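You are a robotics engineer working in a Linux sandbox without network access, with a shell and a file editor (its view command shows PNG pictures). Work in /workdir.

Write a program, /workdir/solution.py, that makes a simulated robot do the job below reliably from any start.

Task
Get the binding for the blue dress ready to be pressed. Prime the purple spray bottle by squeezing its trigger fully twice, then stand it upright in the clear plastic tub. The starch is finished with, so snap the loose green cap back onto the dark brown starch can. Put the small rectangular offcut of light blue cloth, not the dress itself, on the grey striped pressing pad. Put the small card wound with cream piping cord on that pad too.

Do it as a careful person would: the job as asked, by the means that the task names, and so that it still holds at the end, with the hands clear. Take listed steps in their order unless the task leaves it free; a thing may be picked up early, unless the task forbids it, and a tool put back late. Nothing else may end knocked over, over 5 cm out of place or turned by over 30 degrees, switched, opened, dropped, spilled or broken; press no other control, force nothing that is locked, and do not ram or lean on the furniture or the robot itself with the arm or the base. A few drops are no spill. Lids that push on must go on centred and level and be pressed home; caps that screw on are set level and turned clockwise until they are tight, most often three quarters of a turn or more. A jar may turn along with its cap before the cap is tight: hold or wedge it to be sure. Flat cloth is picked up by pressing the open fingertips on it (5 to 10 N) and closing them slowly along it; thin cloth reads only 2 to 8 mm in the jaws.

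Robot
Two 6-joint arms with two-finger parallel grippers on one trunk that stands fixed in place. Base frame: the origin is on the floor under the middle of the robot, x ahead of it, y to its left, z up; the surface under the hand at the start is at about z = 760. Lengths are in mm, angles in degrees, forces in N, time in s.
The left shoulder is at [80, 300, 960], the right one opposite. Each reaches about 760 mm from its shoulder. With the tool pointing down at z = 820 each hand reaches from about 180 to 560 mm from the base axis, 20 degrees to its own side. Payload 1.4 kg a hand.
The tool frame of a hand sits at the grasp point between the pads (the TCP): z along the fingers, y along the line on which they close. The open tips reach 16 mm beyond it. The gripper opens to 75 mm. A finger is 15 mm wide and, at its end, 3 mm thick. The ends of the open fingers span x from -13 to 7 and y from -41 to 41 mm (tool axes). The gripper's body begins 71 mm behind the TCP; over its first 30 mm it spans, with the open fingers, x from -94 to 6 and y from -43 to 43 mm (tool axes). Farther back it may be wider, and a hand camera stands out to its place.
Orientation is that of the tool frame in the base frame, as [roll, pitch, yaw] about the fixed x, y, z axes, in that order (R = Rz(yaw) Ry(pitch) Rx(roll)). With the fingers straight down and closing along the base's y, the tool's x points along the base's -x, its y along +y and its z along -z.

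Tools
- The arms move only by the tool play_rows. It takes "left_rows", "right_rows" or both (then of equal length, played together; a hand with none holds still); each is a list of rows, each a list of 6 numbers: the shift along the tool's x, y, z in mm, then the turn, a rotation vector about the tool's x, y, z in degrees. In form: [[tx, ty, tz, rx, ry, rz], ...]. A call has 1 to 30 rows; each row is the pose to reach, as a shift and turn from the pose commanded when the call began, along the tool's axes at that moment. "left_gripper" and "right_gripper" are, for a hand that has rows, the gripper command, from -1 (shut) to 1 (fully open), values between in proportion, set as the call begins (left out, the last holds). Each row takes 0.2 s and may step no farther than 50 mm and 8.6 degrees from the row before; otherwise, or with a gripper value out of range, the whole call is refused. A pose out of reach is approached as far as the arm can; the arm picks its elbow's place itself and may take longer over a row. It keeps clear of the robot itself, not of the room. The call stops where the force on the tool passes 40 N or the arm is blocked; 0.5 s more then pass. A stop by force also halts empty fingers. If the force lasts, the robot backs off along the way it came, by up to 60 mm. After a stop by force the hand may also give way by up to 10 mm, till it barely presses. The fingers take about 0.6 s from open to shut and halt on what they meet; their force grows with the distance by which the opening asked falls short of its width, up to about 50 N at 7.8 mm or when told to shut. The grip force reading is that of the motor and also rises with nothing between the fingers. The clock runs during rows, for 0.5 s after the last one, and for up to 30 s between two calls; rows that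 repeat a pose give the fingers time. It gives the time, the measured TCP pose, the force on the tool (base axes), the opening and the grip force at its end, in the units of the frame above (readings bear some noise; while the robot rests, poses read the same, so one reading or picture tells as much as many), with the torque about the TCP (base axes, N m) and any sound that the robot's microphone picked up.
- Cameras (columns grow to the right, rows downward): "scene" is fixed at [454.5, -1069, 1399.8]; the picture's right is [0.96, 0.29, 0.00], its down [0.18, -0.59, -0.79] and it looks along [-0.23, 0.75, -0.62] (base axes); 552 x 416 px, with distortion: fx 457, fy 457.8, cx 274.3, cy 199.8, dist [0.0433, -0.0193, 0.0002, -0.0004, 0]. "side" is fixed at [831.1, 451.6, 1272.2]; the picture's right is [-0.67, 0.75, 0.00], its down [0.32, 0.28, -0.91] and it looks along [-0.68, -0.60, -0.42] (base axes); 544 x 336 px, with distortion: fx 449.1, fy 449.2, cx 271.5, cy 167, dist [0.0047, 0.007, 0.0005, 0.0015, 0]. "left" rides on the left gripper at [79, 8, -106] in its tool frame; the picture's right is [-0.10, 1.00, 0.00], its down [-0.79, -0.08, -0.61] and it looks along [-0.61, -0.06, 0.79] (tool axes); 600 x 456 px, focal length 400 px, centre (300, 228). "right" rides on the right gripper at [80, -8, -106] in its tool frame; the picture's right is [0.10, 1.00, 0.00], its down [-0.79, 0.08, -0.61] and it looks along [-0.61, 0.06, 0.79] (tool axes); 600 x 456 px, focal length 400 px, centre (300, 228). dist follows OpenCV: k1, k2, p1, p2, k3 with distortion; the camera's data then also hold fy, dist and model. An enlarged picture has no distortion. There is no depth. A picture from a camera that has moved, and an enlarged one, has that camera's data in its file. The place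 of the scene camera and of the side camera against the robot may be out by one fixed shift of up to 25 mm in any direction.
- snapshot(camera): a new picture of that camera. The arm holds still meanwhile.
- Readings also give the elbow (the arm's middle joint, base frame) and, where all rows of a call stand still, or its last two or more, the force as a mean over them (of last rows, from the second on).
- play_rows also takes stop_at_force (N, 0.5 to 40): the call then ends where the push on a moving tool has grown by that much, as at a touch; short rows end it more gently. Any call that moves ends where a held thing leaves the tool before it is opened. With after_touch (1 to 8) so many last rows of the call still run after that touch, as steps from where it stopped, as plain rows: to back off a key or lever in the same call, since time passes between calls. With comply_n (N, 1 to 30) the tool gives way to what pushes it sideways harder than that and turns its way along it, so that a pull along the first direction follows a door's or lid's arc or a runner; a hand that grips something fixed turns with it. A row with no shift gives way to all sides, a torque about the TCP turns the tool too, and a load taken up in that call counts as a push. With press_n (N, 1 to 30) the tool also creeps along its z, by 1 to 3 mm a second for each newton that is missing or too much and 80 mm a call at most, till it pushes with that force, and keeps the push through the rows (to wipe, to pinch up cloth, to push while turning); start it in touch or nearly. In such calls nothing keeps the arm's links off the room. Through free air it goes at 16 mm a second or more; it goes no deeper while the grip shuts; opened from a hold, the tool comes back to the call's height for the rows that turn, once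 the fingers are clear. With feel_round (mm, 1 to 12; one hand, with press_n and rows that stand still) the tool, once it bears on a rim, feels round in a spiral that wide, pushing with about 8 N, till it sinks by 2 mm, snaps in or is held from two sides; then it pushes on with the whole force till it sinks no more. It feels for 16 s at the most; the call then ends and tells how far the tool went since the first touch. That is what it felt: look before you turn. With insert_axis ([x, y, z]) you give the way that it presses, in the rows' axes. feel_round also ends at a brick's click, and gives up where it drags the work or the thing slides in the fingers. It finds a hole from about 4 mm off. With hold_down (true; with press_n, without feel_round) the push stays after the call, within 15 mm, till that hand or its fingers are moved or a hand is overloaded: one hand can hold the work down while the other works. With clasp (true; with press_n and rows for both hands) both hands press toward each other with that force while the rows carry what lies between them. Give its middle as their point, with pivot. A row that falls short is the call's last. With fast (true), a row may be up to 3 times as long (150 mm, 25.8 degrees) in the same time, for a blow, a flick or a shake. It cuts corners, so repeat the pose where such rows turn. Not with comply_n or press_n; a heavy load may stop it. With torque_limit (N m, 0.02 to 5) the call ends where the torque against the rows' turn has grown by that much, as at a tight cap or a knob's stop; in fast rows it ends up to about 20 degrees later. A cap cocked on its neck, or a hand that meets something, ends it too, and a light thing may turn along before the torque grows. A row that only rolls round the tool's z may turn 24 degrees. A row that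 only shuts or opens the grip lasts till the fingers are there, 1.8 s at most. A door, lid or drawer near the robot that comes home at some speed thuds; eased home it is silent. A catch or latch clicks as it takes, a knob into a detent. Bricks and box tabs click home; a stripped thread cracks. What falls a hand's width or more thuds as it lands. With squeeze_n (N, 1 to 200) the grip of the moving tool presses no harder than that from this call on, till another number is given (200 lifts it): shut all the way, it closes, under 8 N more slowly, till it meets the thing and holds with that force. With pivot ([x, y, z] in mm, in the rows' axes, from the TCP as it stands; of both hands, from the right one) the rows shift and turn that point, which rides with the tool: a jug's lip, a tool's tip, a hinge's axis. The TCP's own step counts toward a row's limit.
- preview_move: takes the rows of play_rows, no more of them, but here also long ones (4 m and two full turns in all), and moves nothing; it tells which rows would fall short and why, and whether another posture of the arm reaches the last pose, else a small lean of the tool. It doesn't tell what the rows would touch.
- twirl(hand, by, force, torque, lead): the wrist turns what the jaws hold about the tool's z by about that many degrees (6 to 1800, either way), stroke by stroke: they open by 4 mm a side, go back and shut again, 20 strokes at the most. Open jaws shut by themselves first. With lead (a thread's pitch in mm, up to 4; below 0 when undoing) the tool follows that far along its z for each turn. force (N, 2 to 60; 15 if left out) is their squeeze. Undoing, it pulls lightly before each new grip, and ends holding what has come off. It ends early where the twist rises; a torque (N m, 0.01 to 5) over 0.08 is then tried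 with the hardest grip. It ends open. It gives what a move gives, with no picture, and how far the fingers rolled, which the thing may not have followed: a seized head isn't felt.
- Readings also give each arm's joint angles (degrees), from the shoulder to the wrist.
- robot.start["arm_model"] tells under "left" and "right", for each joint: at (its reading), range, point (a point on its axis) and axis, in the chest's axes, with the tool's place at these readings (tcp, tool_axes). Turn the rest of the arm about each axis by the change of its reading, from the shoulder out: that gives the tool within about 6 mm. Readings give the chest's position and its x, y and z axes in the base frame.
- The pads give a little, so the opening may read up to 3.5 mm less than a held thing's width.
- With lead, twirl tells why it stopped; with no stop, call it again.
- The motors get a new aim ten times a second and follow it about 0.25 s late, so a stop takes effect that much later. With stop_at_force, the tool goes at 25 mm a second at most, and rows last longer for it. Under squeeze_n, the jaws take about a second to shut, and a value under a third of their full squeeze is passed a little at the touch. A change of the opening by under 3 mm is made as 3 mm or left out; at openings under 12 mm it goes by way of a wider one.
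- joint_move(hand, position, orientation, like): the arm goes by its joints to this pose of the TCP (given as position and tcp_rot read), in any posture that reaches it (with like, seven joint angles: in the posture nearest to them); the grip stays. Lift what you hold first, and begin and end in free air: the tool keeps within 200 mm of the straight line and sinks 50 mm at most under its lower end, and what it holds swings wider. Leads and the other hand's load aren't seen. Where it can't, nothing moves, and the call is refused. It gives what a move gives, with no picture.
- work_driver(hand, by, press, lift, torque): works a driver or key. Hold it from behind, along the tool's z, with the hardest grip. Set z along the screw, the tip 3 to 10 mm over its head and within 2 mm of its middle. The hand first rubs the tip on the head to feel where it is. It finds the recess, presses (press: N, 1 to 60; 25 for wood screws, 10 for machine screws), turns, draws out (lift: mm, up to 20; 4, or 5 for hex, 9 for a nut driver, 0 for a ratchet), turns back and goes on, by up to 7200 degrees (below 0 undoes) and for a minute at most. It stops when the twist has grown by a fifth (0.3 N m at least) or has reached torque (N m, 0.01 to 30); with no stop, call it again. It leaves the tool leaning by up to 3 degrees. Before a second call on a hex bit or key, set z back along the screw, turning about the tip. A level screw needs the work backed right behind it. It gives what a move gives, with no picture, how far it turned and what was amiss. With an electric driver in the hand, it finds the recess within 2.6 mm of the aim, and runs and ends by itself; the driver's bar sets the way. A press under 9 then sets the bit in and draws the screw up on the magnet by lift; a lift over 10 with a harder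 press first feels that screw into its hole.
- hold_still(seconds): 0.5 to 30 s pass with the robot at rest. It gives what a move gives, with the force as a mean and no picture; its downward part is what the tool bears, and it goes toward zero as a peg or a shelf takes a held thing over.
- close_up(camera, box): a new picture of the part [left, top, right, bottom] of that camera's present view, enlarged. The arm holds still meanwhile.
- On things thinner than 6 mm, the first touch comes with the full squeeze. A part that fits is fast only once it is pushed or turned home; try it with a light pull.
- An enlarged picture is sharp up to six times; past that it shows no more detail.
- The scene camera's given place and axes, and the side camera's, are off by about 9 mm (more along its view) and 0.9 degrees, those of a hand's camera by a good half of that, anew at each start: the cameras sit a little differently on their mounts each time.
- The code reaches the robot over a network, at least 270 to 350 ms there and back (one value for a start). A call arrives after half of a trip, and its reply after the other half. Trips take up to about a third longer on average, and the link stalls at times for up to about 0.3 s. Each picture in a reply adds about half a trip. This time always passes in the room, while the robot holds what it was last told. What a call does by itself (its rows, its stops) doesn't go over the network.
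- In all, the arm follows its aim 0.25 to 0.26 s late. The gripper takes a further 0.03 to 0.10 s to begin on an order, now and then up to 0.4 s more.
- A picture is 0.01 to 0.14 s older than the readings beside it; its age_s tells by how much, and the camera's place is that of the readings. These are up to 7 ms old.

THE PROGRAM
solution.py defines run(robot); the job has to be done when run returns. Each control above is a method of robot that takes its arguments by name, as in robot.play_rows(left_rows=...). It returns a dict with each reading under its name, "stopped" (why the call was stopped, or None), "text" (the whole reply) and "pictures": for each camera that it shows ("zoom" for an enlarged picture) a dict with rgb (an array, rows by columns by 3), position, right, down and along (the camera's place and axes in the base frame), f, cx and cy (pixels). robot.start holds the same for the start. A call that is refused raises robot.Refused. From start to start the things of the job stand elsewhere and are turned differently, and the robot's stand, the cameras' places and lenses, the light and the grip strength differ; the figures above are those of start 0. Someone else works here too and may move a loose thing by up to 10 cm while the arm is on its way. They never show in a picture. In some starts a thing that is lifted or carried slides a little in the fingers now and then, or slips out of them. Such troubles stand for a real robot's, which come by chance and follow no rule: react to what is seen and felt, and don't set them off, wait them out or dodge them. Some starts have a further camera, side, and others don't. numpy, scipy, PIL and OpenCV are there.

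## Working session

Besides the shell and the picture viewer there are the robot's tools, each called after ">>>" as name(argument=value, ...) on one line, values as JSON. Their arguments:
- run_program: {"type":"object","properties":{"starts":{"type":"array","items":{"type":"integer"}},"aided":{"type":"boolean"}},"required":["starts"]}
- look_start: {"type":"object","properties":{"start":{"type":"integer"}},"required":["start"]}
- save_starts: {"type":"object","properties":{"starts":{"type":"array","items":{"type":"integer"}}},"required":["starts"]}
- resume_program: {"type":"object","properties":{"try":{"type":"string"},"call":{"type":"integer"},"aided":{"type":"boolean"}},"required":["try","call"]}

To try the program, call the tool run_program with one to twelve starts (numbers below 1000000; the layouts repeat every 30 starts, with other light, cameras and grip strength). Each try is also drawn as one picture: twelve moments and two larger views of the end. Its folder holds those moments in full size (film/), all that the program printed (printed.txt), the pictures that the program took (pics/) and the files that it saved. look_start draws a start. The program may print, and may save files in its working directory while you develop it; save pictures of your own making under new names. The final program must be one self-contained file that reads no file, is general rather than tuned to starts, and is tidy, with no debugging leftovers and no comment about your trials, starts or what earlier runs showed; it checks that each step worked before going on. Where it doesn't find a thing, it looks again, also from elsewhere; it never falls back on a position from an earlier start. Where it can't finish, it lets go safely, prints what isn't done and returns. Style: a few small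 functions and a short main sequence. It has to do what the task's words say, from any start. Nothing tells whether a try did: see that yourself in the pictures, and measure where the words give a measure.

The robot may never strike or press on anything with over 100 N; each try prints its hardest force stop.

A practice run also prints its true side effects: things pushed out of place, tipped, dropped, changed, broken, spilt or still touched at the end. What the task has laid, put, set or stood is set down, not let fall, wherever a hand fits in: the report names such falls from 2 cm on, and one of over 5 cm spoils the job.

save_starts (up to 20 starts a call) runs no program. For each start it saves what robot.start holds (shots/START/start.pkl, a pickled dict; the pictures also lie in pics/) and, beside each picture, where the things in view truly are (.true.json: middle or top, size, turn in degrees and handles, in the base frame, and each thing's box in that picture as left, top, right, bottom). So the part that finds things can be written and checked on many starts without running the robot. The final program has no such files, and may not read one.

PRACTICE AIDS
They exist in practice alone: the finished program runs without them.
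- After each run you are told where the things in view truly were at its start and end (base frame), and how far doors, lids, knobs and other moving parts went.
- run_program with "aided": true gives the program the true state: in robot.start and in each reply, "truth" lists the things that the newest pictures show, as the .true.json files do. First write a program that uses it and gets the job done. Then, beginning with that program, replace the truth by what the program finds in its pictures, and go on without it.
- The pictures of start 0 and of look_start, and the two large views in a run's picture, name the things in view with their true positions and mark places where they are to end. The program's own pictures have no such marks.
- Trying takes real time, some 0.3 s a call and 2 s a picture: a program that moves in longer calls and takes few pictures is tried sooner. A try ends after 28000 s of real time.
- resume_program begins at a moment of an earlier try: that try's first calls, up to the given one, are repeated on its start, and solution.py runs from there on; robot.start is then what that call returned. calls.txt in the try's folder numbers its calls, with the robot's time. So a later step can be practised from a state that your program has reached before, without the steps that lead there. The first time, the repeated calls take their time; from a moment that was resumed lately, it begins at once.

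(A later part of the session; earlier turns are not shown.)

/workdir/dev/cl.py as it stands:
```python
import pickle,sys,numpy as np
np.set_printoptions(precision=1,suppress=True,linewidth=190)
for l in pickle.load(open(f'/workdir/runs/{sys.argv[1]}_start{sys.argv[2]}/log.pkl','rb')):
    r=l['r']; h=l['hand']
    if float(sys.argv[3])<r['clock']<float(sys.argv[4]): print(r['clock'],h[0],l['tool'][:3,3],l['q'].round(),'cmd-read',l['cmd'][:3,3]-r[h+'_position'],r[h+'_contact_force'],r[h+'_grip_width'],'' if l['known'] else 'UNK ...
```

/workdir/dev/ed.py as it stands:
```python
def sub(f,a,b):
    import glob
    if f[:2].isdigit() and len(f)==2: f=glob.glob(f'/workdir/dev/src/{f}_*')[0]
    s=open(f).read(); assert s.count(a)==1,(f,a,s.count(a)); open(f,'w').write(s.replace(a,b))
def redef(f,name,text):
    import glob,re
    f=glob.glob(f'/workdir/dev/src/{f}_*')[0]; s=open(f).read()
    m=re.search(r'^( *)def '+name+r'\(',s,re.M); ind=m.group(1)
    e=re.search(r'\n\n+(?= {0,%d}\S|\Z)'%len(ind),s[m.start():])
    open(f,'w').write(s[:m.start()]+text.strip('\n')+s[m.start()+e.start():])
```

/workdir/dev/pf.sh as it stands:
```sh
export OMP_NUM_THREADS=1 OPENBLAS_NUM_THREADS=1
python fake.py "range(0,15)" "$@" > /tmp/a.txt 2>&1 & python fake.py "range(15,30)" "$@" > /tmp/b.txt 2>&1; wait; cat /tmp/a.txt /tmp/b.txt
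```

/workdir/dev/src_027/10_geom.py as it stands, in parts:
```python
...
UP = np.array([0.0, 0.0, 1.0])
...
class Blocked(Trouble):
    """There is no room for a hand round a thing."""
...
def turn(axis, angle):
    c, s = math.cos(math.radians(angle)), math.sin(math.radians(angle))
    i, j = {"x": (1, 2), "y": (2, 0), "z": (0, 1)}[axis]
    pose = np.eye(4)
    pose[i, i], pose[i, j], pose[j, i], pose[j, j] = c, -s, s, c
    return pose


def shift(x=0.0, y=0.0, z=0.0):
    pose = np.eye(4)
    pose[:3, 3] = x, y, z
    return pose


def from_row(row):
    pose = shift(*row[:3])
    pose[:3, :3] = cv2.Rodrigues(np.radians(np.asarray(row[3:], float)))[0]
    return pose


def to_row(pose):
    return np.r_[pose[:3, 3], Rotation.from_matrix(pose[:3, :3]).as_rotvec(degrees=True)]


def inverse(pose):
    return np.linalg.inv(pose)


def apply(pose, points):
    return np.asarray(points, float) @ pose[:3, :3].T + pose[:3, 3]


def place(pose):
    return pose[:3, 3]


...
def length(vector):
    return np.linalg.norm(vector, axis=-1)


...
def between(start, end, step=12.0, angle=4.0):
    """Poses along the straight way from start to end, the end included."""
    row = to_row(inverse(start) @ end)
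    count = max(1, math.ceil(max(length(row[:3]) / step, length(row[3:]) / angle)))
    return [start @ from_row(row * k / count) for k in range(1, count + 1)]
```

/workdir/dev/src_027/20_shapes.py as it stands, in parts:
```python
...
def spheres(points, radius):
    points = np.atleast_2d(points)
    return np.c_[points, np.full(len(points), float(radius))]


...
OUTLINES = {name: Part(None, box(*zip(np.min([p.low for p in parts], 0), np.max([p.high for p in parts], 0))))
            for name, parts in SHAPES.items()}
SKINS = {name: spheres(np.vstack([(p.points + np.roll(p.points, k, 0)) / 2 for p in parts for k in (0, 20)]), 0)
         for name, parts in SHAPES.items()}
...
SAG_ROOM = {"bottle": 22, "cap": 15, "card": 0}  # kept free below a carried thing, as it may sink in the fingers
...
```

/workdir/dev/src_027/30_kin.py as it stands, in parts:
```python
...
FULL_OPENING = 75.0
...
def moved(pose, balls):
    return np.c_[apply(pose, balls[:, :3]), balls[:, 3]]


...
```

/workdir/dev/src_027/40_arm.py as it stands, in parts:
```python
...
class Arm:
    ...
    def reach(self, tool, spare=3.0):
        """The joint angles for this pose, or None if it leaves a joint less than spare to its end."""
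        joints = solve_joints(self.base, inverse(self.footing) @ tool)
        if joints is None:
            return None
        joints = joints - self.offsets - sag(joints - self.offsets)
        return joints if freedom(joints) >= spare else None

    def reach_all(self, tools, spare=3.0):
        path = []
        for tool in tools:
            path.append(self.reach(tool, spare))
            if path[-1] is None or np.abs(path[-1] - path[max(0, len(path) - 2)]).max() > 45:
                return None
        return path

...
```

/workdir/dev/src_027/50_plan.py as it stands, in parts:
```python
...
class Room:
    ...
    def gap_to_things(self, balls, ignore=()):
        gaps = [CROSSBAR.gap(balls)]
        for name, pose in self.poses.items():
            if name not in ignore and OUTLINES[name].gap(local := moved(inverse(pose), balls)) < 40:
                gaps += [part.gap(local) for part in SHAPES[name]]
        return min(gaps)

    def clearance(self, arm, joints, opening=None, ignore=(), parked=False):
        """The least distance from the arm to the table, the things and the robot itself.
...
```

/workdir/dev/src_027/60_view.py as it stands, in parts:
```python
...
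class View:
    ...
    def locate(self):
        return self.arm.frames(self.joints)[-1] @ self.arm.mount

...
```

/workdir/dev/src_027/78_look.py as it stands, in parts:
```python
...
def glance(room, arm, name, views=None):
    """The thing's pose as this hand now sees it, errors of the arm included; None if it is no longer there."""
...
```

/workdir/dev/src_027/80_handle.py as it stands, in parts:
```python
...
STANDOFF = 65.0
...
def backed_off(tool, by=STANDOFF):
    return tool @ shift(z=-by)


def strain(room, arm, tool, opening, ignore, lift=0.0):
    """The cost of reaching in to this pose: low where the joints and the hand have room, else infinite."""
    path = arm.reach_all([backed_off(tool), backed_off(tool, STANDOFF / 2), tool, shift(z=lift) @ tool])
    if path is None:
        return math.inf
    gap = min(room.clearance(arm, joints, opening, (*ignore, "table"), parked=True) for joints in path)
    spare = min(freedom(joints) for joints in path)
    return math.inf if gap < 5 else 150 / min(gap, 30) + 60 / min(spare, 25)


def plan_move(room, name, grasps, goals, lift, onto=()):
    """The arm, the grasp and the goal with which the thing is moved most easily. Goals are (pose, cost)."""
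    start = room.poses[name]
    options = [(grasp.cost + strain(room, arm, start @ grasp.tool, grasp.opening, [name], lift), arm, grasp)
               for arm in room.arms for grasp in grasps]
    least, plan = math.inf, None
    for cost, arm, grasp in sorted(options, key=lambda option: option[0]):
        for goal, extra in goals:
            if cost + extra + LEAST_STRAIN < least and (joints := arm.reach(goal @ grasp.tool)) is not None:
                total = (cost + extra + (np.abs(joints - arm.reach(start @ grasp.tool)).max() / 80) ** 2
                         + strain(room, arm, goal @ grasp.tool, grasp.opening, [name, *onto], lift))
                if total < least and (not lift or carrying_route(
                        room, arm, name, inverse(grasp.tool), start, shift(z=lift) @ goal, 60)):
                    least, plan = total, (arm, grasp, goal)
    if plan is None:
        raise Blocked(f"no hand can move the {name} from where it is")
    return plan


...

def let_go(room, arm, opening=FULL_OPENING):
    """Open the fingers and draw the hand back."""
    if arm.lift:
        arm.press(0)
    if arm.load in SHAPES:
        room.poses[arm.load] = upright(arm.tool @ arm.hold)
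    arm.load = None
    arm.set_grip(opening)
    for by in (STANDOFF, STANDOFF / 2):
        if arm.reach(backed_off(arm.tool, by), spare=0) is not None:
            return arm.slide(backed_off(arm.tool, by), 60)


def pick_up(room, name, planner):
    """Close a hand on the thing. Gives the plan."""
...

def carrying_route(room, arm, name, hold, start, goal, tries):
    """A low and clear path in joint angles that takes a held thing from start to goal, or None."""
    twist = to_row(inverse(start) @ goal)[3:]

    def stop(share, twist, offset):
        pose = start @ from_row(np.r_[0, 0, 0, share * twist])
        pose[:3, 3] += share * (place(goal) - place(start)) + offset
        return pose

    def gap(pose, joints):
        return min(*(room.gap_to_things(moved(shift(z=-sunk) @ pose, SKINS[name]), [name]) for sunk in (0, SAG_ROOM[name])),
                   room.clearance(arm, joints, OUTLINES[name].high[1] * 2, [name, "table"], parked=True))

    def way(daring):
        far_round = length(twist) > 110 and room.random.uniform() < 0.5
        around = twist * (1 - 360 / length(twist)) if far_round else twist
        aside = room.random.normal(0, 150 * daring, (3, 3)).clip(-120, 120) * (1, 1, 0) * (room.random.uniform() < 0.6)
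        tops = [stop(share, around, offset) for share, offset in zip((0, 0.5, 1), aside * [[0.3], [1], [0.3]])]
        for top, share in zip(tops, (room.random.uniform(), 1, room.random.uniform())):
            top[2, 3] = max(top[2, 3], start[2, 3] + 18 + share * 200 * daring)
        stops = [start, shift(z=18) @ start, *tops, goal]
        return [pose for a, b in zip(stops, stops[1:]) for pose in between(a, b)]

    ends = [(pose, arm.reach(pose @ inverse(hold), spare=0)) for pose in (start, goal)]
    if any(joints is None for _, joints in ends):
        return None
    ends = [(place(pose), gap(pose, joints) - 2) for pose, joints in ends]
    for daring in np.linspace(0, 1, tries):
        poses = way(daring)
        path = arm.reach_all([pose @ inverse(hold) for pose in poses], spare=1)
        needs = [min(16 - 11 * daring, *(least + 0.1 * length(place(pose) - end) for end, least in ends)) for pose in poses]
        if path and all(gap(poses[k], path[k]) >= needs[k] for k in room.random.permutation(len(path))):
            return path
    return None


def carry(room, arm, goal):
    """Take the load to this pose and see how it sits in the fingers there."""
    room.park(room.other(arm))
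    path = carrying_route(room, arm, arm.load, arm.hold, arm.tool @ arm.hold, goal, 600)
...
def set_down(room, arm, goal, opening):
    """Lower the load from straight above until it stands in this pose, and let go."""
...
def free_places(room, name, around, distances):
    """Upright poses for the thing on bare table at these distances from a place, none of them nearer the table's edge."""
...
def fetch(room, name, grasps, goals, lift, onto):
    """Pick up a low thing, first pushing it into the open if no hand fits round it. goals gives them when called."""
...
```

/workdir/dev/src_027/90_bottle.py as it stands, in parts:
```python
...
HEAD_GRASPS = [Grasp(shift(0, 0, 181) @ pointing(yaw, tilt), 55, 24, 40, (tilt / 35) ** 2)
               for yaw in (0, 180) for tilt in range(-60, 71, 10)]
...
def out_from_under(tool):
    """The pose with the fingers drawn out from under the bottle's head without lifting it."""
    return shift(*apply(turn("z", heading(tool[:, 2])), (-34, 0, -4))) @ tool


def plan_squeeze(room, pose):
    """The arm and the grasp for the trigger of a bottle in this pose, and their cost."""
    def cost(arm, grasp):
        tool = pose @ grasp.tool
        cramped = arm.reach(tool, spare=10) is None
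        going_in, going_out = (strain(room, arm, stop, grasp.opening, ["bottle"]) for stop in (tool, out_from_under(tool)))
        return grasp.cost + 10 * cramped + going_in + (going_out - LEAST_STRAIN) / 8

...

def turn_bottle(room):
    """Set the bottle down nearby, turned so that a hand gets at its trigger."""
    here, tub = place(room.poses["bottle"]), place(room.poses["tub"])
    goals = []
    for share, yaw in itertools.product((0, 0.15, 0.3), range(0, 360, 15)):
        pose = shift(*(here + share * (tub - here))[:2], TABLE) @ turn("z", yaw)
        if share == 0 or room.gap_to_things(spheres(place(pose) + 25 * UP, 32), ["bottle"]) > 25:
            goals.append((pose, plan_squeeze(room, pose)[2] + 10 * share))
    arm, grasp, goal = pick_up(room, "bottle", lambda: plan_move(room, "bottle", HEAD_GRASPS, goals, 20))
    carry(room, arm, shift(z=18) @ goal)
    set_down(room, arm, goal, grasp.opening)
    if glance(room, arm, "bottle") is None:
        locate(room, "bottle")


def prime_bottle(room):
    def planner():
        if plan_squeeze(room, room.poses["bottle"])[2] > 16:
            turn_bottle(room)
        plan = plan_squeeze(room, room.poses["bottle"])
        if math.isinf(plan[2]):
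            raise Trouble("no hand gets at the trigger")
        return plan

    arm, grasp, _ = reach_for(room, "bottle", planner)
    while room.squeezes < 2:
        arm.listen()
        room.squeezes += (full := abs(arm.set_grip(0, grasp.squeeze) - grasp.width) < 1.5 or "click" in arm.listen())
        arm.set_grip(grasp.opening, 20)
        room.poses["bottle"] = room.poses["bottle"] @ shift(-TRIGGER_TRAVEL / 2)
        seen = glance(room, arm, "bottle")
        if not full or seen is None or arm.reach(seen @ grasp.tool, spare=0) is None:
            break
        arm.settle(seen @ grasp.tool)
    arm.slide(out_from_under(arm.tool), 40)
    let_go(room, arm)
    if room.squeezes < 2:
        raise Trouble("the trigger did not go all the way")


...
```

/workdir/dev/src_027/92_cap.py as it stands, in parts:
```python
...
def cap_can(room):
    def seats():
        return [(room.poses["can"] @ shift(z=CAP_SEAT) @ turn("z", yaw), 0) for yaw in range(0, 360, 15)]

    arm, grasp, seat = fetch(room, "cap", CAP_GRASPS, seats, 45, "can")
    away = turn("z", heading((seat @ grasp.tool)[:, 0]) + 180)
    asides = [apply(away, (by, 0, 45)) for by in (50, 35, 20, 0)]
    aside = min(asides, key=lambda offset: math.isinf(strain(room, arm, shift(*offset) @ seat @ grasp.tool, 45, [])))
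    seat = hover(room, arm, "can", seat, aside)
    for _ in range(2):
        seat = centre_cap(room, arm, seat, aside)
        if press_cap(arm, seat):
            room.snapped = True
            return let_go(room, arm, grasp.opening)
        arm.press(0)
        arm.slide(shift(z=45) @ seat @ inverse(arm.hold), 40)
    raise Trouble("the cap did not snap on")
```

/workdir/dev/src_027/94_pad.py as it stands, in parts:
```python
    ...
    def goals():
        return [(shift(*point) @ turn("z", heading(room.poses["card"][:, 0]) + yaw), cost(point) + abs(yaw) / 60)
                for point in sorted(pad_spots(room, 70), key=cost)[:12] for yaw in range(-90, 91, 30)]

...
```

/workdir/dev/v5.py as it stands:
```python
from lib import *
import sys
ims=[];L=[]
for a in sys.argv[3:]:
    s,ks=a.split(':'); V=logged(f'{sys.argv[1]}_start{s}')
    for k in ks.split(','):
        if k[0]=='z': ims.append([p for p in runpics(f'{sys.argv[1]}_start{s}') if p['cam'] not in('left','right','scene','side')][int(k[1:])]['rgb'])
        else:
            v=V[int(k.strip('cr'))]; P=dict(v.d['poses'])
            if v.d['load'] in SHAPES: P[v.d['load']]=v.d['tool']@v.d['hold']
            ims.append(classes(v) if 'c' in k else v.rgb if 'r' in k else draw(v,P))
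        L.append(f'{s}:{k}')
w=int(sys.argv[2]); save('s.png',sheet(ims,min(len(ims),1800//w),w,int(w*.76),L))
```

View /workdir/view/s.png

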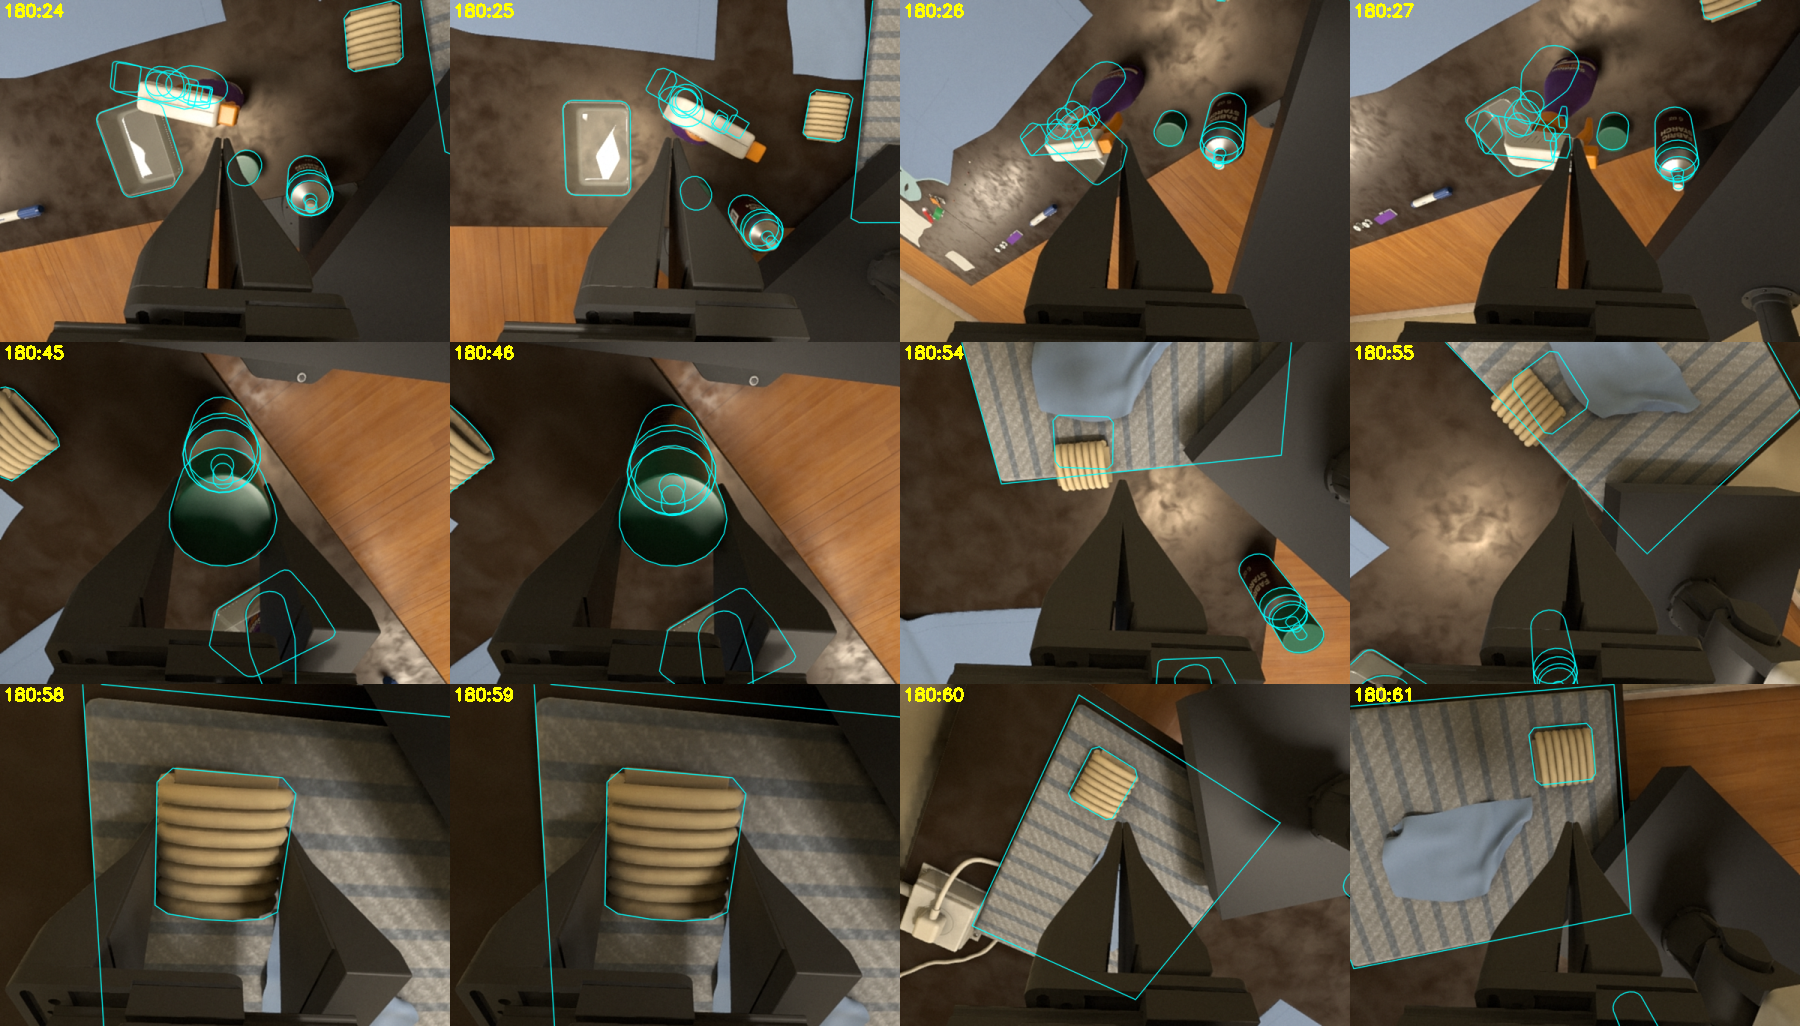

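```bash
cd /workdir/dev; grep -h -A5 "plan card" ../runs/021_start150/log.txt | cut -c1-150; for d in ../runs/0{19,21,24,26,27}_start*; do echo -n "${d##*start}:$(grep -A4 'plan card' $d/log.txt | grep grip | awk '{printf "%s,",$3}') "; done; echo; python cl.py 027 180 394 412; python cl.py 021 150 370 392; python v5.py 027 600 180:52,53,54; cp ../view/s.png ../view/s1.png; python v5.py 021 600 150:47,48,49; python -c "
import cv2,numpy as np
cv2.imwrite('/workdir/view/s2.png',np.vstack([cv2.imread('/workdir/view/s1.png'),cv2.imread('/workdir/view/s.png')]))"
```

```text
342 plan card right tilt 20 [-33.  29.  34. -48.  -1.   6.] [ -29.  -537.5  781. ] y128 l0.0
349 v44 glance right card False [ 235.6 -404.3  760. ] y128 l0.0 0.01
364 v46 spot card 2 True 0.71 [ 240.4 -345.9  760. ] y127 l0.0
364 plan card right tilt 20 [-28.  26.  39. -52.  -7.  23.] [  50.2 -457.6  781. ] y97 l0.0
374 v47 glance right card True [ 243.8 -347.9  755.4] y127 l0.1 0.73
379 v48 glance right card True [ 244.8 -348.3  754.8] y127 l0.1 0.73
384   grip 59.7 12.2
388   stop right stopped in row 7 (right hand): the held thing left the tool; the commanded pose is now the measured one
388 v49 hold card 51.3 [ 3.  -0.  24.8] [ 274.5 -364.8  825.4] y125 l0.3 0.73
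--
404 plan card right tilt 10 [-22.  22.  40. -58.  -4.  27.] [ -30.9 -537.4  781. ] y130 l0.0
411 v53 glance right card True [ 281.1 -358.9  755. ] y130 l0.1 0.76
416 v54 glance right card True [ 282.5 -359.9  753.1] y129 l0.1 0.55
422   grip 59.4 14.8
431 v55 hold card 59.4 [-7.7  0.  20.6] [ -29.5 -534.6  795.7] y130 l0.6 0.55
433 v56 hold card 59.4 [-7.7  0.  20.6] [ -31.2 -538.3  794.4] y130 l0.3 0.55
113:59.5, 114:59.5, 115:59.4, 116:64.0, 117:59.5, 118:59.7, 119:59.3, 121:59.5, 122:59.5, 127:59.4, 135:61.5, 138:59.5, 140: 141:59.5, 142:44.4,63.1, 143:59.7, 144:59.5, 145:59.5, 146:60.0, 147: 148:59.8, 149:59.5, 150:59.7,59.4, 151:59.5, 147:64.5, 152: 153:59.4, 154:59.5, 155:59.7, 156:59.5, 157:59.5, 158:59.5, 159:59.5, 160:59.5, 161:59.4, 162:64.7, 152:59.5, 163:59.4, 164:63.6, 165:59.6, 166:65.8, 167:59.5, 168:59.4, 169:65.0, 170:59.5, 171:59.5, 172:64.8, 173:59.5, 174:59.5, 175:59.4, 176:59.5, 177:59.8, 178:59.5, 179:59.5, 180:66.4,59.7, 181:59.4, 182:59.6, 183:59.7, 184:59.6, 185:59.6, 
395.0 r [ 248.1 -413.7  843. ] [-34.  24.  24. -33.  -2.   6.] cmd-read [ 2.2 -0.4 -2.3] [-2.3, 0.9, -0.6] 74.5   
397.2 r [ 245.  -411.4  820.3] [-34.  26.  27. -38.  -2.   6.] cmd-read [-2.1  1.7 -3.3] [-0.6, 0.3, 1.7] 74.5   
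399.9 r [ 232.2 -401.2  777.8] [-33.  30.  33. -49.  -2.   6.] cmd-read [-1.6  1.7 -2.7] [0.0, -1.6, 2.7] 74.5   
401.8 r [ 233.1 -401.2  777.2] [-33.  30.  33. -49.  -2.   7.] cmd-read [ 1.3 -0.4 -1.7] [-0.8, 0.0, 1.2] 74.5   
403.6 r [ 233.3 -401.1  777.4] [-33.  30.  33. -49.  -2.   7.] cmd-read [ 0.9 -0.8 -1.9] [-2.2, 1.8, 0.9] 66.4   
409.5 r [ 212.6 -529.   885.2] [-52.  30.   3. -19.   5. -11.] cmd-read [ 0.6 -0.8  1. ] [-1.1, 1.3, -0.7] 52.5 UNKNOWN stopped in row 15 (right hand): the held thing left the tool; the commanded pose is now the measured one 
410.9 r [ 212.8 -529.2  885.1] [-52.  30.   3. -19.   5. -11.] cmd-read [ 0.1 -0.8  1.1] [2.7, -3.6, 1.4] 34.5 UNKNOWN  
372.3 r [ 260.5 -372.1  841.2] [-30.  20.  30. -36.  -7.  22.] cmd-read [ 1.1 -0.5 -0.4] [-1.8, 1.1, 1.2] 0.0   
373.9 r [ 260.6 -372.   841.2] [-30.  20.  30. -36.  -7.  22.] cmd-read [ 0.9 -0.9 -0.4] [-1.3, 0.4, 0.7] 75.1   
376.2 r [ 259.8 -370.9  818.6] [-30.  23.  32. -41.  -7.  22.] cmd-read [-1.8  3.  -2.1] [2.2, -1.7, 1.3] 75.1   
378.8 r [ 249.8 -358.7  776.7] [-28.  27.  38. -52.  -7.  23.] cmd-read [-1.3  3.8 -2.1] [0.3, -0.4, 2.9] 75.1   
380.7 r [ 250.1 -358.6  777.3] [-28.  27.  38. -52.  -7.  23.] cmd-read [ 1.2  1.9 -0.7] [-2.6, 1.1, -0.1] 75.1   
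381.9 r [ 251.6 -357.3  777.1] [-28.  28.  38. -52.  -7.  23.] cmd-read [ 2.1  1.1 -1.5] [-2.2, 1.0, 1.3] 75.1   
384.3 r [ 252.2 -357.4  776.9] [-28.  28.  38. -52.  -7.  23.] cmd-read [ 1.5  1.3 -1.4] [-1.5, 1.7, 0.4] 59.7   
387.7 r [ 281.1 -374.   847.7] [-29.  23.  24. -34.  -8.  25.] cmd-read [-1.6  0.4 -0. ] [1.5, -0.5, -0.3] 51.3 UNKNOWN stopped in row 7 (right hand): the held thing left the tool; the commanded pose is now the measured one 
391.0 r [ 252.9 -357.2  801.4] [-28.  23.  36. -47.  -8.  23.] cmd-read [-3.9  1.1 -5.6] [0.1, -0.3, 2.7] 0.6 UNKNOWN  
```

View /workdir/view/s2.png

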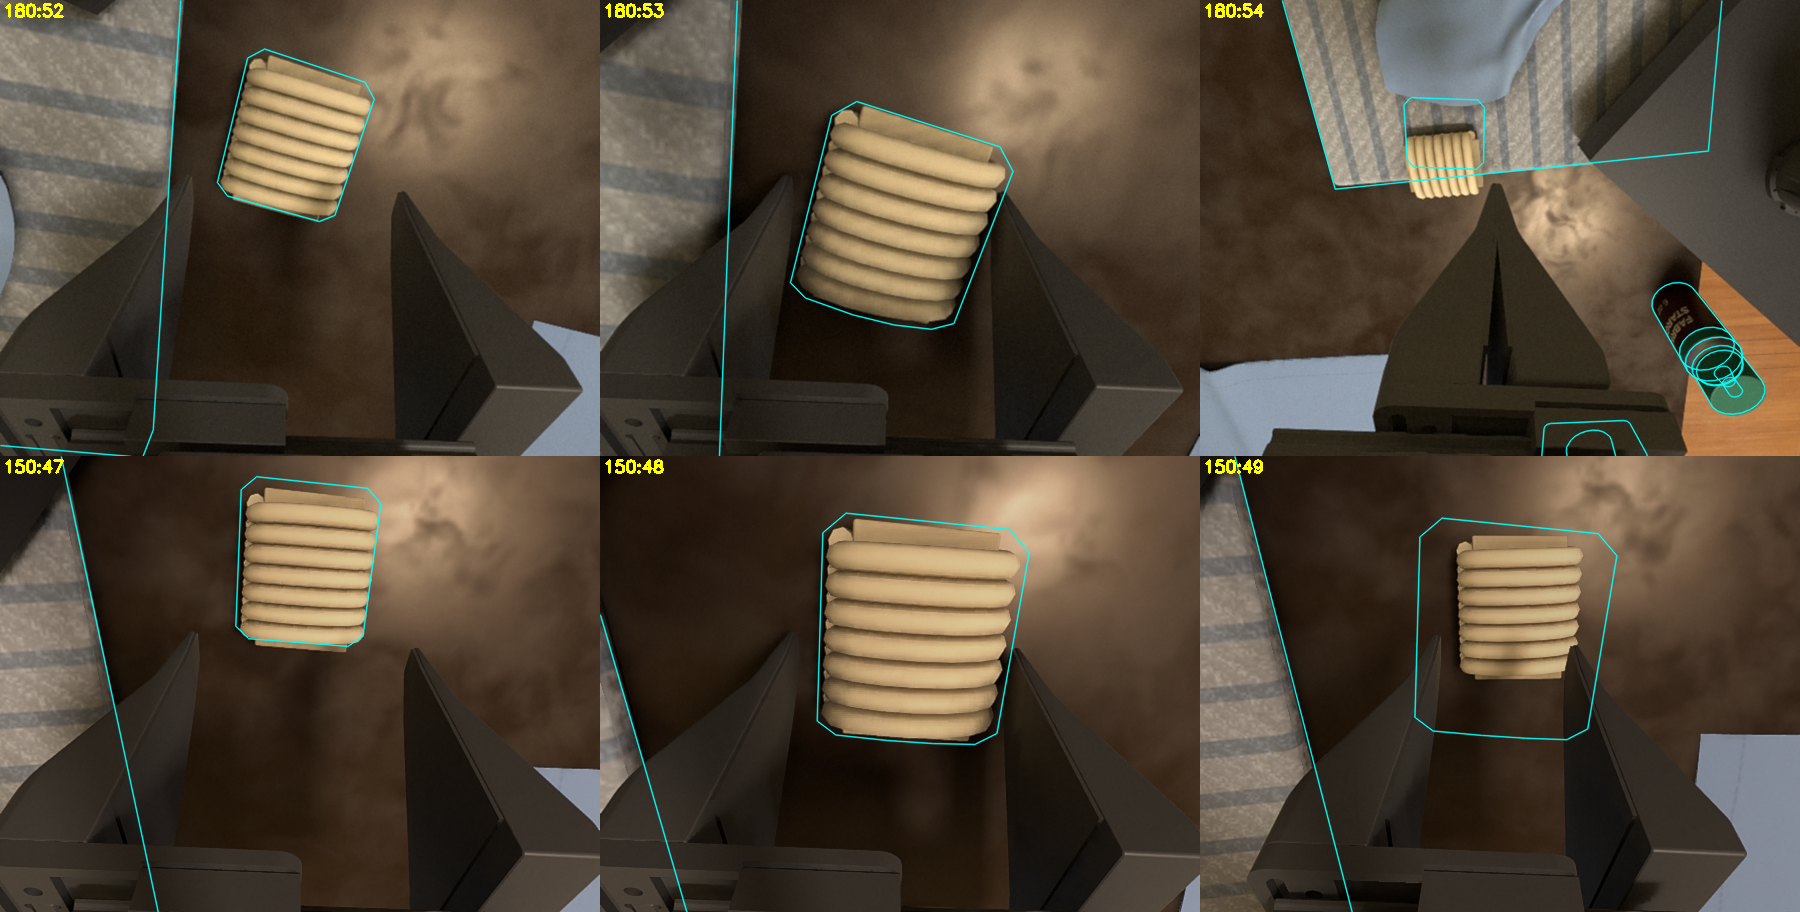

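```bash
cd /workdir/dev; for d in ../runs/0{19,21,24,26,27}_start{116,135,142,147,162,164,166,169,172}; do [ -f $d/log.txt ] && echo "${d##*start}: $(grep -A7 'plan card' $d/log.txt | grep -E 'grip|hold card' | cut -c5-42 | tr '\n' '|')"; done
cat > e6.py <<'E'
from ed import *
sub('92','''    asides = [apply(away, (by, 0, 45)) for by in (50, 35, 20, 0)]
    aside = min(asides, key=lambda offset: math.isinf(strain(room, arm, shift(*offset) @ seat @ grasp.tool, 45, [])))
''','''    aside = next(filter(has_room, apply(away, [(by, 0, 45) for by in (50, 35, 20)])), 45 * UP)
''')
sub('92','''    arm, grasp, seat = fetch(''','''    def has_room(offset):
        joints = arm.reach(shift(*offset * 1.2) @ seat @ grasp.tool)
        return joints is not None and room.clearance(arm, joints, parked=True) > 5

    arm, grasp, seat = fetch(''')
sub('90','''            goals.append((pose, plan_squeeze(room, pose)[2] + 10 * share))
''','''            worst = max(plan_squeeze(room, pose @ turn("z", error))[2] for error in (-4, 4))
            goals.append((pose, worst + 10 * share))
''')
redef('80','carrying_route','''
def carrying_route(room, arm, name, hold, start, goal, tries):
    """A low and clear path in joint angles that takes a held thing from start to goal, or None."""
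    twist = to_row(inverse(start) @ goal)[3:]

    def gap(pose, joints):
        skins = (moved(shift(z=-sunk) @ pose, SKINS[name]) for sunk in (0, SAG_ROOM[name]))
        return min(*(room.gap_to_things(skin, [name]) for skin in skins),
                   room.clearance(arm, joints, OUTLINES[name].high[1] * 2, [name, "table"], parked=True))

    def detour(daring):
        """Three poses on the way, and how far each rises above the start."""
        far_round = length(twist) > 110 and room.random.uniform() < 0.5
        around = twist * (1 - 360 / length(twist)) if far_round else twist
        aside = room.random.normal(0, 150 * daring, (3, 3)).clip(-120, 120) * (1, 1, 0) * (room.random.uniform() < 0.6)
        tops = [shift(*share * (place(goal) - place(start)) + offset) @ start @ from_row(np.r_[0, 0, 0, share * around])
                for share, offset in zip((0, 0.5, 1), aside * [[0.3], [1], [0.3]])]
        return tops, 200 * daring * np.array([room.random.uniform(), 1, room.random.uniform()])

    def path_over(tops, rises, margin):
        tops = [shift(z=max(0, start[2, 3] + 18 + rise - top[2, 3])) @ top for top, rise in zip(tops, rises)]
        stops = [start, shift(z=18) @ start, *tops, goal]
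        poses = [pose for a, b in zip(stops, stops[1:]) for pose in between(a, b)]
        path = arm.reach_all([pose @ inverse(hold) for pose in poses], spare=1)
        needs = [min(margin, *(least + 0.1 * length(place(pose) - end) for end, least in ends)) for pose in poses]
        clear = path and all(gap(poses[k], path[k]) >= needs[k] for k in room.random.permutation(len(path)))
        return path if clear else None

    ends = [(pose, arm.reach(pose @ inverse(hold), spare=0)) for pose in (start, goal)]
    if any(joints is None for _, joints in ends):
        return None
    ends = [(place(pose), gap(pose, joints) - 2) for pose, joints in ends]
    for daring in np.linspace(0, 1, tries):
        tops, rises = detour(daring)
        if path := path_over(tops, rises, 16 - 11 * daring):
            lower = (path_over(tops, rises.clip(0, limit), 16) for limit in np.arange(20, rises.max(), 15))
            return next(filter(None, lower), path)
    return None
''')
E
bash pf.sh prime_bottle stow_bottle cap_can lay_offcut lay_card > before.txt; python e6.py; bash pf.sh prime_bottle stow_bottle cap_can lay_offcut lay_card > after.txt; paste -d'\n' before.txt after.txt
```

```text
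116:   grip 64.0 13.5|v51 hold card 63.1 [ 1.2  0.  20.9] [ |v52 hold card 63.1 [ 1.2  0.  20.9] [ |v52 hold card 63.1 [ 1.2  0.  20.9] [ |
135:   grip 61.5 7.7|v46 hold card 61.5 [ 0.6  0.  22.3] [ |v47 hold card 61.5 [ 0.6  0.  22.3] [ |v47 hold card 61.5 [ 0.6  0.  22.3] [ |
142:   grip 44.4 12.0|  grip 63.1 12.0|v55 hold card 63.1 [ 6.1  2.9 25.6] [ |v56 hold card 63.1 [ 6.1  2.9 25.6] [ |v56 hold card 63.1 [ 6.1  2.9 25.6] [ |
147: 
147:   grip 64.5 9.2|v54 hold card 64.5 [ 7.4  0.  18.5] [ |v55 hold card 64.5 [ 7.4  0.  18.5] [ |v55 hold card 64.5 [ 7.4  0.  18.5] [ |
162:   grip 64.7 7.6|v51 hold card 64.7 [ 1.6  0.  20.4] [ |v52 hold card 64.7 [ 1.6  0.  20.4] [ |v52 hold card 64.7 [ 1.6  0.  20.4] [ |
164:   grip 63.6 15.1|v46 hold card 63.6 [15.9  2.9 14.6] [ |v47 hold card 63.6 [15.9  2.9 14.6] [ |v47 hold card 63.6 [15.9  2.9 14.6] [ |
166:   grip 65.8 14.3|v46 hold card 65.6 [-6.7 -0.  20.8] [ |v47 hold card 65.6 [-6.7 -0.  20.8] [ |v47 hold card 65.6 [-6.7 -0.  20.8] [ |
169:   grip 65.0 10.8|v46 hold card 65.0 [-2.1 -0.  22. ] [ |v47 hold card 65.0 [-2.1 -0.  22. ] [ |v47 hold card 65.0 [-2.1 -0.  22. ] [ |
172:   grip 64.8 7.3|v51 hold card 64.8 [-6.2  0.  20.8] [ |v52 hold card 64.8 [-6.2  0.  20.8] [ |v52 hold card 64.8 [-6.2  0.  20.8] [ |
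0 botR20/g40/f40 h18 botR65/g40/f24 botR40/g40/f46 h88 capR10/g15/f51 h151 cloR5/f48 carR20/g16/f39 h84 14s
0 botR20/g40/f40 h18 botR65/g40/f24 botR40/g40/f46 h88 capR10/g15/f51 h151 cloR5/f48 carR20/g16/f39 h38 15s
1 botL57/g40/f31 botL30/g40/f51 h88 capL15/g36/f43 h151 cloR25/f47 carR20/g13/f31 h59 14s
1 botL57/g40/f31 botL30/g40/f51 h88 capL15/g36/f43 h151 cloR25/f47 carR20/g13/f31 h64 17s
2 botR50/g40/f56 h18 botL65/g40/f18 botL40/g40/f58 h88 capL25/g19/f60 h151 cloR25/f37 carR30/g28/f58 h38 15s
2 botR50/g40/f56 h18 botL65/g40/f18 botL40/g40/f58 h88 capL25/g19/f60 h151 cloR25/f37 carR30/g28/f58 h37 16s
3 botL30/g40/f38 h18 botL65/g40/f18 botL30/g40/f47 h88 capR15/g30/f52 h151 cloR25/f62 carR0/g40/f38 h38 18s
3 botL30/g40/f38 h18 botL65/g40/f23 botL30/g40/f49 h88 capR15/g30/f52 h151 cloR25/f62 carR0/g40/f38 h37 17s
4 botL30/g40/f49 h18 botL65/g40/f23 botL30/g40/f47 h88 capR15/g27/f49 h151 cloR15/f43 carR0/g40/f38 h39 12s
4 botL40/g40/f66 h18 botR65/g40/f12 botL40/g40/f42 h88 capR15/g27/f49 h151 cloR15/f43 carR0/g40/f38 h38 9s
5 botR40/g40/f38 h18 botR65/g40/f13 botL40/g40/f44 h88 capR5/g14/f39 h165 cloR15/f38 carR10/g14/f49 h38 22s
5 botR50/g40/f54 h18 botL65/g40/f11 botL40/g40/f57 h88 capR5/g14/f39 h151 cloR15/f38 carR10/g14/f49 h38 16s
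6 botR40/g40/f49 h18 botR65/g35/f14 botR60/g40/f61 h88 capR15/g17/f41 h151 cloR25/f43 carR0/g40/f26 h38 7s
6 botR40/g40/f49 h18 !!no hand gets at the trigger botL50/g40/f57 h88 capR5/g24/f31 h151 cloR25/f44 carR0/g40/f26 h37 13s
7 botL30/g40/f44 h18 botL65/g38/f23 botL30/g40/f47 h88 capL25/g20/f46 h151 cloR25/f56 carR20/g11/f65 h37 14s
7 botL30/g40/f44 h18 botL65/g38/f23 botL30/g40/f47 h88 capL25/g20/f46 h151 cloR25/f56 carR20/g11/f65 h37 14s
8 botL30/g40/f43 h18 botL65/g40/f22 botL30/g40/f48 h88 capR25/g34/f61 h151 cloR25/f62 carR10/g20/f60 h37 12s
8 botL30/g40/f43 h18 botL65/g40/f22 botL30/g40/f48 h88 capR25/g34/f61 h151 cloR25/f62 carR10/g20/f60 h39 14s
9 botL30/g40/f43 h18 botL65/g40/f20 botL40/g40/f58 h88 capL5/g15/f50 h151 cloR35/f54 carR10/g20/f43 h37 15s
9 botL30/g40/f43 h18 botL65/g40/f20 botL40/g40/f58 h88 capL5/g15/f50 h151 cloR35/f54 carR10/g20/f43 h37 16s
10 botL30/g40/f51 h18 botL65/g40/f20 botL30/g40/f46 h88 capR15/g24/f46 h164 cloR25/f56 carR10/g29/f14 h37 16s
10 botL30/g40/f51 h18 botL65/g40/f20 botL30/g40/f46 h88 capR15/g24/f46 h151 cloR25/f56 carR10/g29/f14 h37 13s
11 botR60/g40/f32 h18 botL65/g40/f18 botL40/g40/f58 h88 capL15/g40/f63 h151 cloR35/f50 carR30/g36/f33 h37 16s
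11 botR60/g40/f32 h18 botL65/g40/f18 botL40/g40/f58 h88 capL15/g40/f63 h151 cloR35/f50 carR30/g36/f33 h38 19s
12 botL30/g40/f49 h18 botL65/g40/f23 botL30/g40/f46 h88 capR15/g37/f49 h151 cloR15/f32 carR10/g31/f35 h44 14s
12 botL30/g40/f49 h18 botL65/g40/f23 botL30/g40/f46 h88 capR15/g37/f49 h151 cloR15/f32 carR10/g31/f35 h53 16s
13 botL50/g40/f40 h18 botL65/g40/f13 botL50/g40/f55 h88 capR15/g10/f51 h151 cloR25/f43 carR30/g29/f27 h37 20s
13 botR50/g40/f39 h18 botL65/g24/f12 botL40/g40/f47 h88 capR15/g10/f51 h151 cloR25/f43 carR30/g29/f27 h37 17s
14 botL65/g40/f21 botL30/g40/f45 h88 capL5/g23/f50 h151 cloR35/f50 carR20/g15/f26 h37 14s
14 botL65/g40/f21 botL30/g40/f45 h88 capL5/g23/f50 h151 cloR35/f50 carR20/g15/f26 h38 14s
15 botL57/g40/f31 botL30/g40/f50 h88 capR15/g29/f29 h174 cloR25/f44 carR20/g31/f41 h38 19s
15 botL57/g40/f31 botL30/g40/f50 h88 capR15/g29/f29 h151 cloR25/f44 carR20/g31/f41 h37 16s
16 botL57/g40/f31 botL30/g40/f50 h88 capL15/g31/f43 h151 cloR25/f47 carR10/g37/f9 h37 10s
16 botL57/g40/f31 botL30/g40/f50 h88 capL15/g31/f43 h151 cloR25/f47 carR10/g37/f9 h37 10s
17 botL30/g40/f49 h18 botL57/g40/f31 botL30/g40/f48 h88 capL25/g29/f50 h151 cloR25/f27 carR20/g29/f26 h37 17s
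17 botL30/g40/f49 h18 botL57/g40/f12 botL30/g40/f45 h88 capL25/g29/f50 h151 cloR25/f27 carR20/g29/f26 h38 16s
18 botR61/g40/f49 h18 botL65/g39/f21 botL40/g40/f57 h88 capR15/g17/f35 h151 cloR25/f37 carR10/g18/f37 h37 14s
18 !!no hand can move the bottle from where it is botR71/g31/f62 h88 capR15/g17/f35 h151 cloR25/f37 carR10/g18/f37 h38 16s
19 botL30/g40/f43 h18 botL65/g40/f13 botL30/g40/f43 h88 capR15/g26/f44 h151 cloR25/f60 carR0/g25/f28 h37 18s
19 botL30/g40/f43 h18 botL65/g40/f13 botL30/g40/f43 h88 capR15/g26/f44 h151 cloR25/f60 carR0/g25/f28 h37 14s
20 botL40/g40/f37 h18 botL65/g40/f19 botL40/g40/f58 h88 capL25/g24/f55 h151 cloR35/f50 carR30/g35/f58 h37 21s
20 botL40/g40/f37 h18 botL65/g40/f19 botL40/g40/f58 h88 capL25/g24/f55 h151 cloR35/f50 carR30/g35/f58 h37 19s
21 botL40/g40/f41 h18 botL65/g40/f11 botL30/g40/f43 h88 capR15/g39/f57 h151 cloR25/f59 carR0/g29/f37 h37 12s
21 botL40/g40/f41 h18 botL65/g40/f11 botL30/g40/f43 h88 capR15/g40/f57 h151 cloR25/f59 carR0/g29/f37 h37 14s
22 botL30/g40/f48 h18 botL57/g40/f31 botL30/g40/f49 h88 capR15/g35/f29 h151 cloR25/f48 carR10/g25/f21 h37 12s
22 botL30/g40/f48 h18 botL65/g40/f10 botL30/g40/f46 h88 capR15/g35/f29 h151 cloR25/f48 carR10/g25/f21 h38 14s
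23 botR50/g40/f40 h18 botL65/g40/f19 botL30/g40/f45 h88 capR15/g22/f52 h151 cloR15/f41 carR0/g11/f32 h37 17s
23 botL50/g40/f41 h18 botL65/g40/f23 botL30/g40/f49 h88 capR15/g22/f52 h151 cloR15/f41 carR0/g11/f32 h38 17s
24 botL30/g40/f45 h18 botL65/g40/f18 botL30/g40/f44 h88 capR25/g38/f51 h151 cloR14/f17 carR0/g37/f44 h38 22s
24 botL30/g40/f45 h18 botL65/g40/f18 botL30/g40/f44 h88 capR25/g38/f51 h151 cloR15/f17 carR0/g37/f44 h38 23s
25 botR50/g40/f43 h18 botL65/g40/f11 botL30/g40/f44 h88 capL25/g34/f54 h151 cloR15/f35 carR20/g38/f46 h37 16s
25 botL50/g40/f34 h18 botL65/g40/f12 botL40/g40/f58 h88 capL25/g34/f54 h151 cloR15/f35 carR20/g38/f46 h39 20s
26 botL40/g40/f48 h18 botL65/g40/f18 botL40/g40/f54 h88 capR15/g34/f44 h151 cloR25/f59 carR10/g26/f49 h37 16s
26 !!no hand can move the bottle from where it is botL40/g40/f48 h88 capR15/g34/f44 h151 cloR25/f59 carR10/g26/f49 h37 18s
27 botL65/g40/f13 botL40/g40/f52 h88 capR15/g38/f35 h151 cloR25/f37 carL28/g27/f12 carR30/g36/f33 h88 21s
27 botL65/g40/f13 botL40/g40/f52 h88 capR15/g38/f35 h151 cloR25/f37 carL28/g27/f12 carR30/g36/f33 h84 22s
28 botL30/g40/f49 h18 botL65/g39/f23 botL30/g40/f47 h88 capL5/g23/f56 h151 cloR25/f47 carR10/g40/f39 h38 16s
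28 botL30/g40/f49 h18 botL65/g39/f23 botL30/g40/f47 h88 capL5/g23/f56 h151 cloR25/f47 carR10/g40/f39 h38 16s
29 botR30/g40/f41 h18 botR57/g40/f12 botL40/g40/f44 h88 capR15/g32/f54 h151 cloR25/f62 carR10/g25/f47 h39 12s
29 botL50/g40/f39 h18 botL57/g40/f20 botL30/g40/f47 h88 capR15/g32/f54 h151 cloR24/f62 carR10/g25/f47 h40 12s
```

```bash
cd /workdir/dev; cat > e7.py <<'E'
from ed import *
sub('80','def strain(room, arm, tool, opening, ignore, lift=0.0):','def strain(room, arm, tool, opening, ignore, lift=0.0, standoff=STANDOFF):')
sub('80','[backed_off(tool), backed_off(tool, STANDOFF / 2), tool,','[backed_off(tool, standoff), backed_off(tool, standoff / 2), tool,')
sub('80','def let_go(room, arm, opening=FULL_OPENING):','def let_go(room, arm, opening, standoff=STANDOFF):')
sub('80','for by in (STANDOFF, STANDOFF / 2):','for by in (standoff, standoff / 2):')
sub('90','    let_go(room, arm)\n','    let_go(room, arm, grasp.opening, STANDOFF / 2)\n')
sub('90','''        going_in, going_out = (strain(room, arm, stop, grasp.opening, ["bottle"]) for stop in (tool, out_from_under(tool)))
''','''        going_in = strain(room, arm, tool, grasp.opening, ["bottle"])
        going_out = strain(room, arm, out_from_under(tool), grasp.opening, ["bottle"], standoff=STANDOFF / 2)
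''')
redef('90','turn_bottle','''
def plan_turn(room):
    """How to set the bottle down nearby, turned so that a hand gets at its trigger."""
    here, tub = place(room.poses["bottle"]), place(room.poses["tub"])

    def cost(pose):
        exact = plan_squeeze(room, pose)[2]
        askew = (min(exact + 12, plan_squeeze(room, pose @ turn("z", error))[2]) for error in (-4, 4))
        return exact if math.isinf(exact) else (exact + max(askew)) / 2 + length(place(pose) - here) / 20

    def has_room(point):
        return length(point - here) < 1 or room.gap_to_things(spheres(point + 25 * UP, 32), ["bottle"]) > 25

    towards_tub = [here + share * (tub - here) for share in (0, 0.15, 0.3)]
    for points in (towards_tub, map(place, free_places(room, "bottle", here, (50, 100)))):
        poses = [shift(*point) @ turn("z", yaw) for point in filter(has_room, points) for yaw in range(0, 360, 15)]
        with contextlib.suppress(Blocked):
            return plan_move(room, "bottle", HEAD_GRASPS, [(pose, cost(pose)) for pose in poses], 20)
    raise Blocked("no hand can turn the bottle")


def turn_bottle(room):
    arm, grasp, goal = pick_up(room, "bottle", lambda: plan_turn(room))
    carry(room, arm, shift(z=18) @ goal)
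    set_down(room, arm, goal, grasp.opening)
    if glance(room, arm, "bottle") is None:
        locate(room, "bottle")
''')
E
python e7.py; bash pf.sh prime_bottle stow_bottle; cat mc.py
```

```text
0 botR20/g40/f40 h18 botR65/g40/f24 botR40/g40/f46 h88 4s
1 botL57/g40/f31 botL30/g40/f51 h88 5s
2 botR50/g40/f56 h18 botL65/g40/f18 botL40/g40/f58 h88 6s
3 botL30/g40/f38 h18 botL65/g40/f23 botL30/g40/f49 h88 8s
4 botL30/g40/f49 h18 botL65/g40/f23 botL30/g40/f47 h88 4s
5 botR40/g40/f38 h18 botR65/g40/f13 botL40/g40/f44 h88 6s
6 botR40/g40/f49 h18 botR65/g35/f14 botR60/g40/f61 h88 6s
7 botL30/g40/f44 h18 botL65/g38/f23 botL30/g40/f47 h88 6s
8 botL30/g40/f43 h18 botL65/g40/f22 botL30/g40/f48 h88 5s
9 botL30/g40/f43 h18 botL65/g40/f20 botL40/g40/f58 h88 6s
10 botL30/g40/f51 h18 botL65/g40/f20 botL30/g40/f46 h88 6s
11 botR60/g40/f32 h18 botL65/g40/f18 botL40/g40/f58 h88 4s
12 botL30/g40/f49 h18 botL65/g40/f23 botL30/g40/f46 h88 3s
13 botR50/g40/f39 h18 botL65/g32/f20 botL40/g40/f57 h88 4s
14 botL65/g40/f21 botL30/g40/f45 h88 2s
15 botL57/g40/f31 botL30/g40/f50 h88 3s
16 botL57/g40/f31 botL30/g40/f50 h88 2s
17 botL30/g40/f49 h18 botL57/g40/f31 botL30/g40/f48 h88 3s
18 botR61/g40/f49 h18 botL65/g39/f21 botL40/g40/f57 h88 3s
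19 botL57/g40/f30 botL30/g40/f44 h88 2s
20 botL40/g40/f37 h18 botL65/g40/f19 botL40/g40/f58 h88 7s
21 botL40/g40/f41 h18 botL65/g40/f11 botL30/g40/f43 h88 3s
22 botL30/g40/f48 h18 botL57/g40/f31 botL30/g40/f49 h88 5s
23 botL50/g40/f41 h18 botL65/g40/f23 botL30/g40/f49 h88 5s
24 botL30/g40/f45 h18 botL65/g40/f18 botL30/g40/f44 h88 4s
25 botR50/g40/f43 h18 botL65/g40/f11 botL30/g40/f44 h88 5s
26 botL40/g40/f48 h18 botL65/g40/f18 botL40/g40/f54 h88 6s
27 botL65/g40/f13 botL40/g40/f52 h88 3s
28 botL30/g40/f49 h18 botL65/g39/f23 botL30/g40/f47 h88 5s
29 botR50/g40/f73 h18 botL65/g40/f23 botL30/g40/f48 h88 6s
import sys
sys.argv,args=sys.argv[:1],sys.argv[1:]
exec(open('/workdir/dev/fake.py').read().split("if __name__")[0])
rng=np.random.default_rng(int(args[1]))
for n in eval(args[0]):
  for rep in range(int(args[2])):
    room=setup(n); OUT.clear(); t=time.time(); P=room.poses
    P['bottle']=P['tub']@shift(z=4); P['cap']=P['can']@shift(z=106)
    if rep:
        room.offcut=room.offcut-room.offcut.mean(0)+apply(near_edge(P['pad']),(180,10,21))
        while True:
            c=shift(*apply(turn('z',rng.uniform(0,360)),(rng.uniform(30,100),0,0)))@P['card']@turn('z',rng.uniform(-20,20))
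            if room.gap_to_things(moved(c,SKINS['card']),['card'])>2 and apply(inverse(room.desk),place(c))[0]>-30: break
        P['card']=c
    try:
        if not rep: lay_offcut(room)
        lay_card(room)
    except Trouble as e: OUT.append(f"!!{e} {place(P['card'])} {heading(P['card'][:,0]):.0f}")
    if not rep or len(OUT)!=2 or '!!' in OUT[-1]: print(n,rep,*OUT,f'{time.time()-t:.0f}s',flush=True)
```

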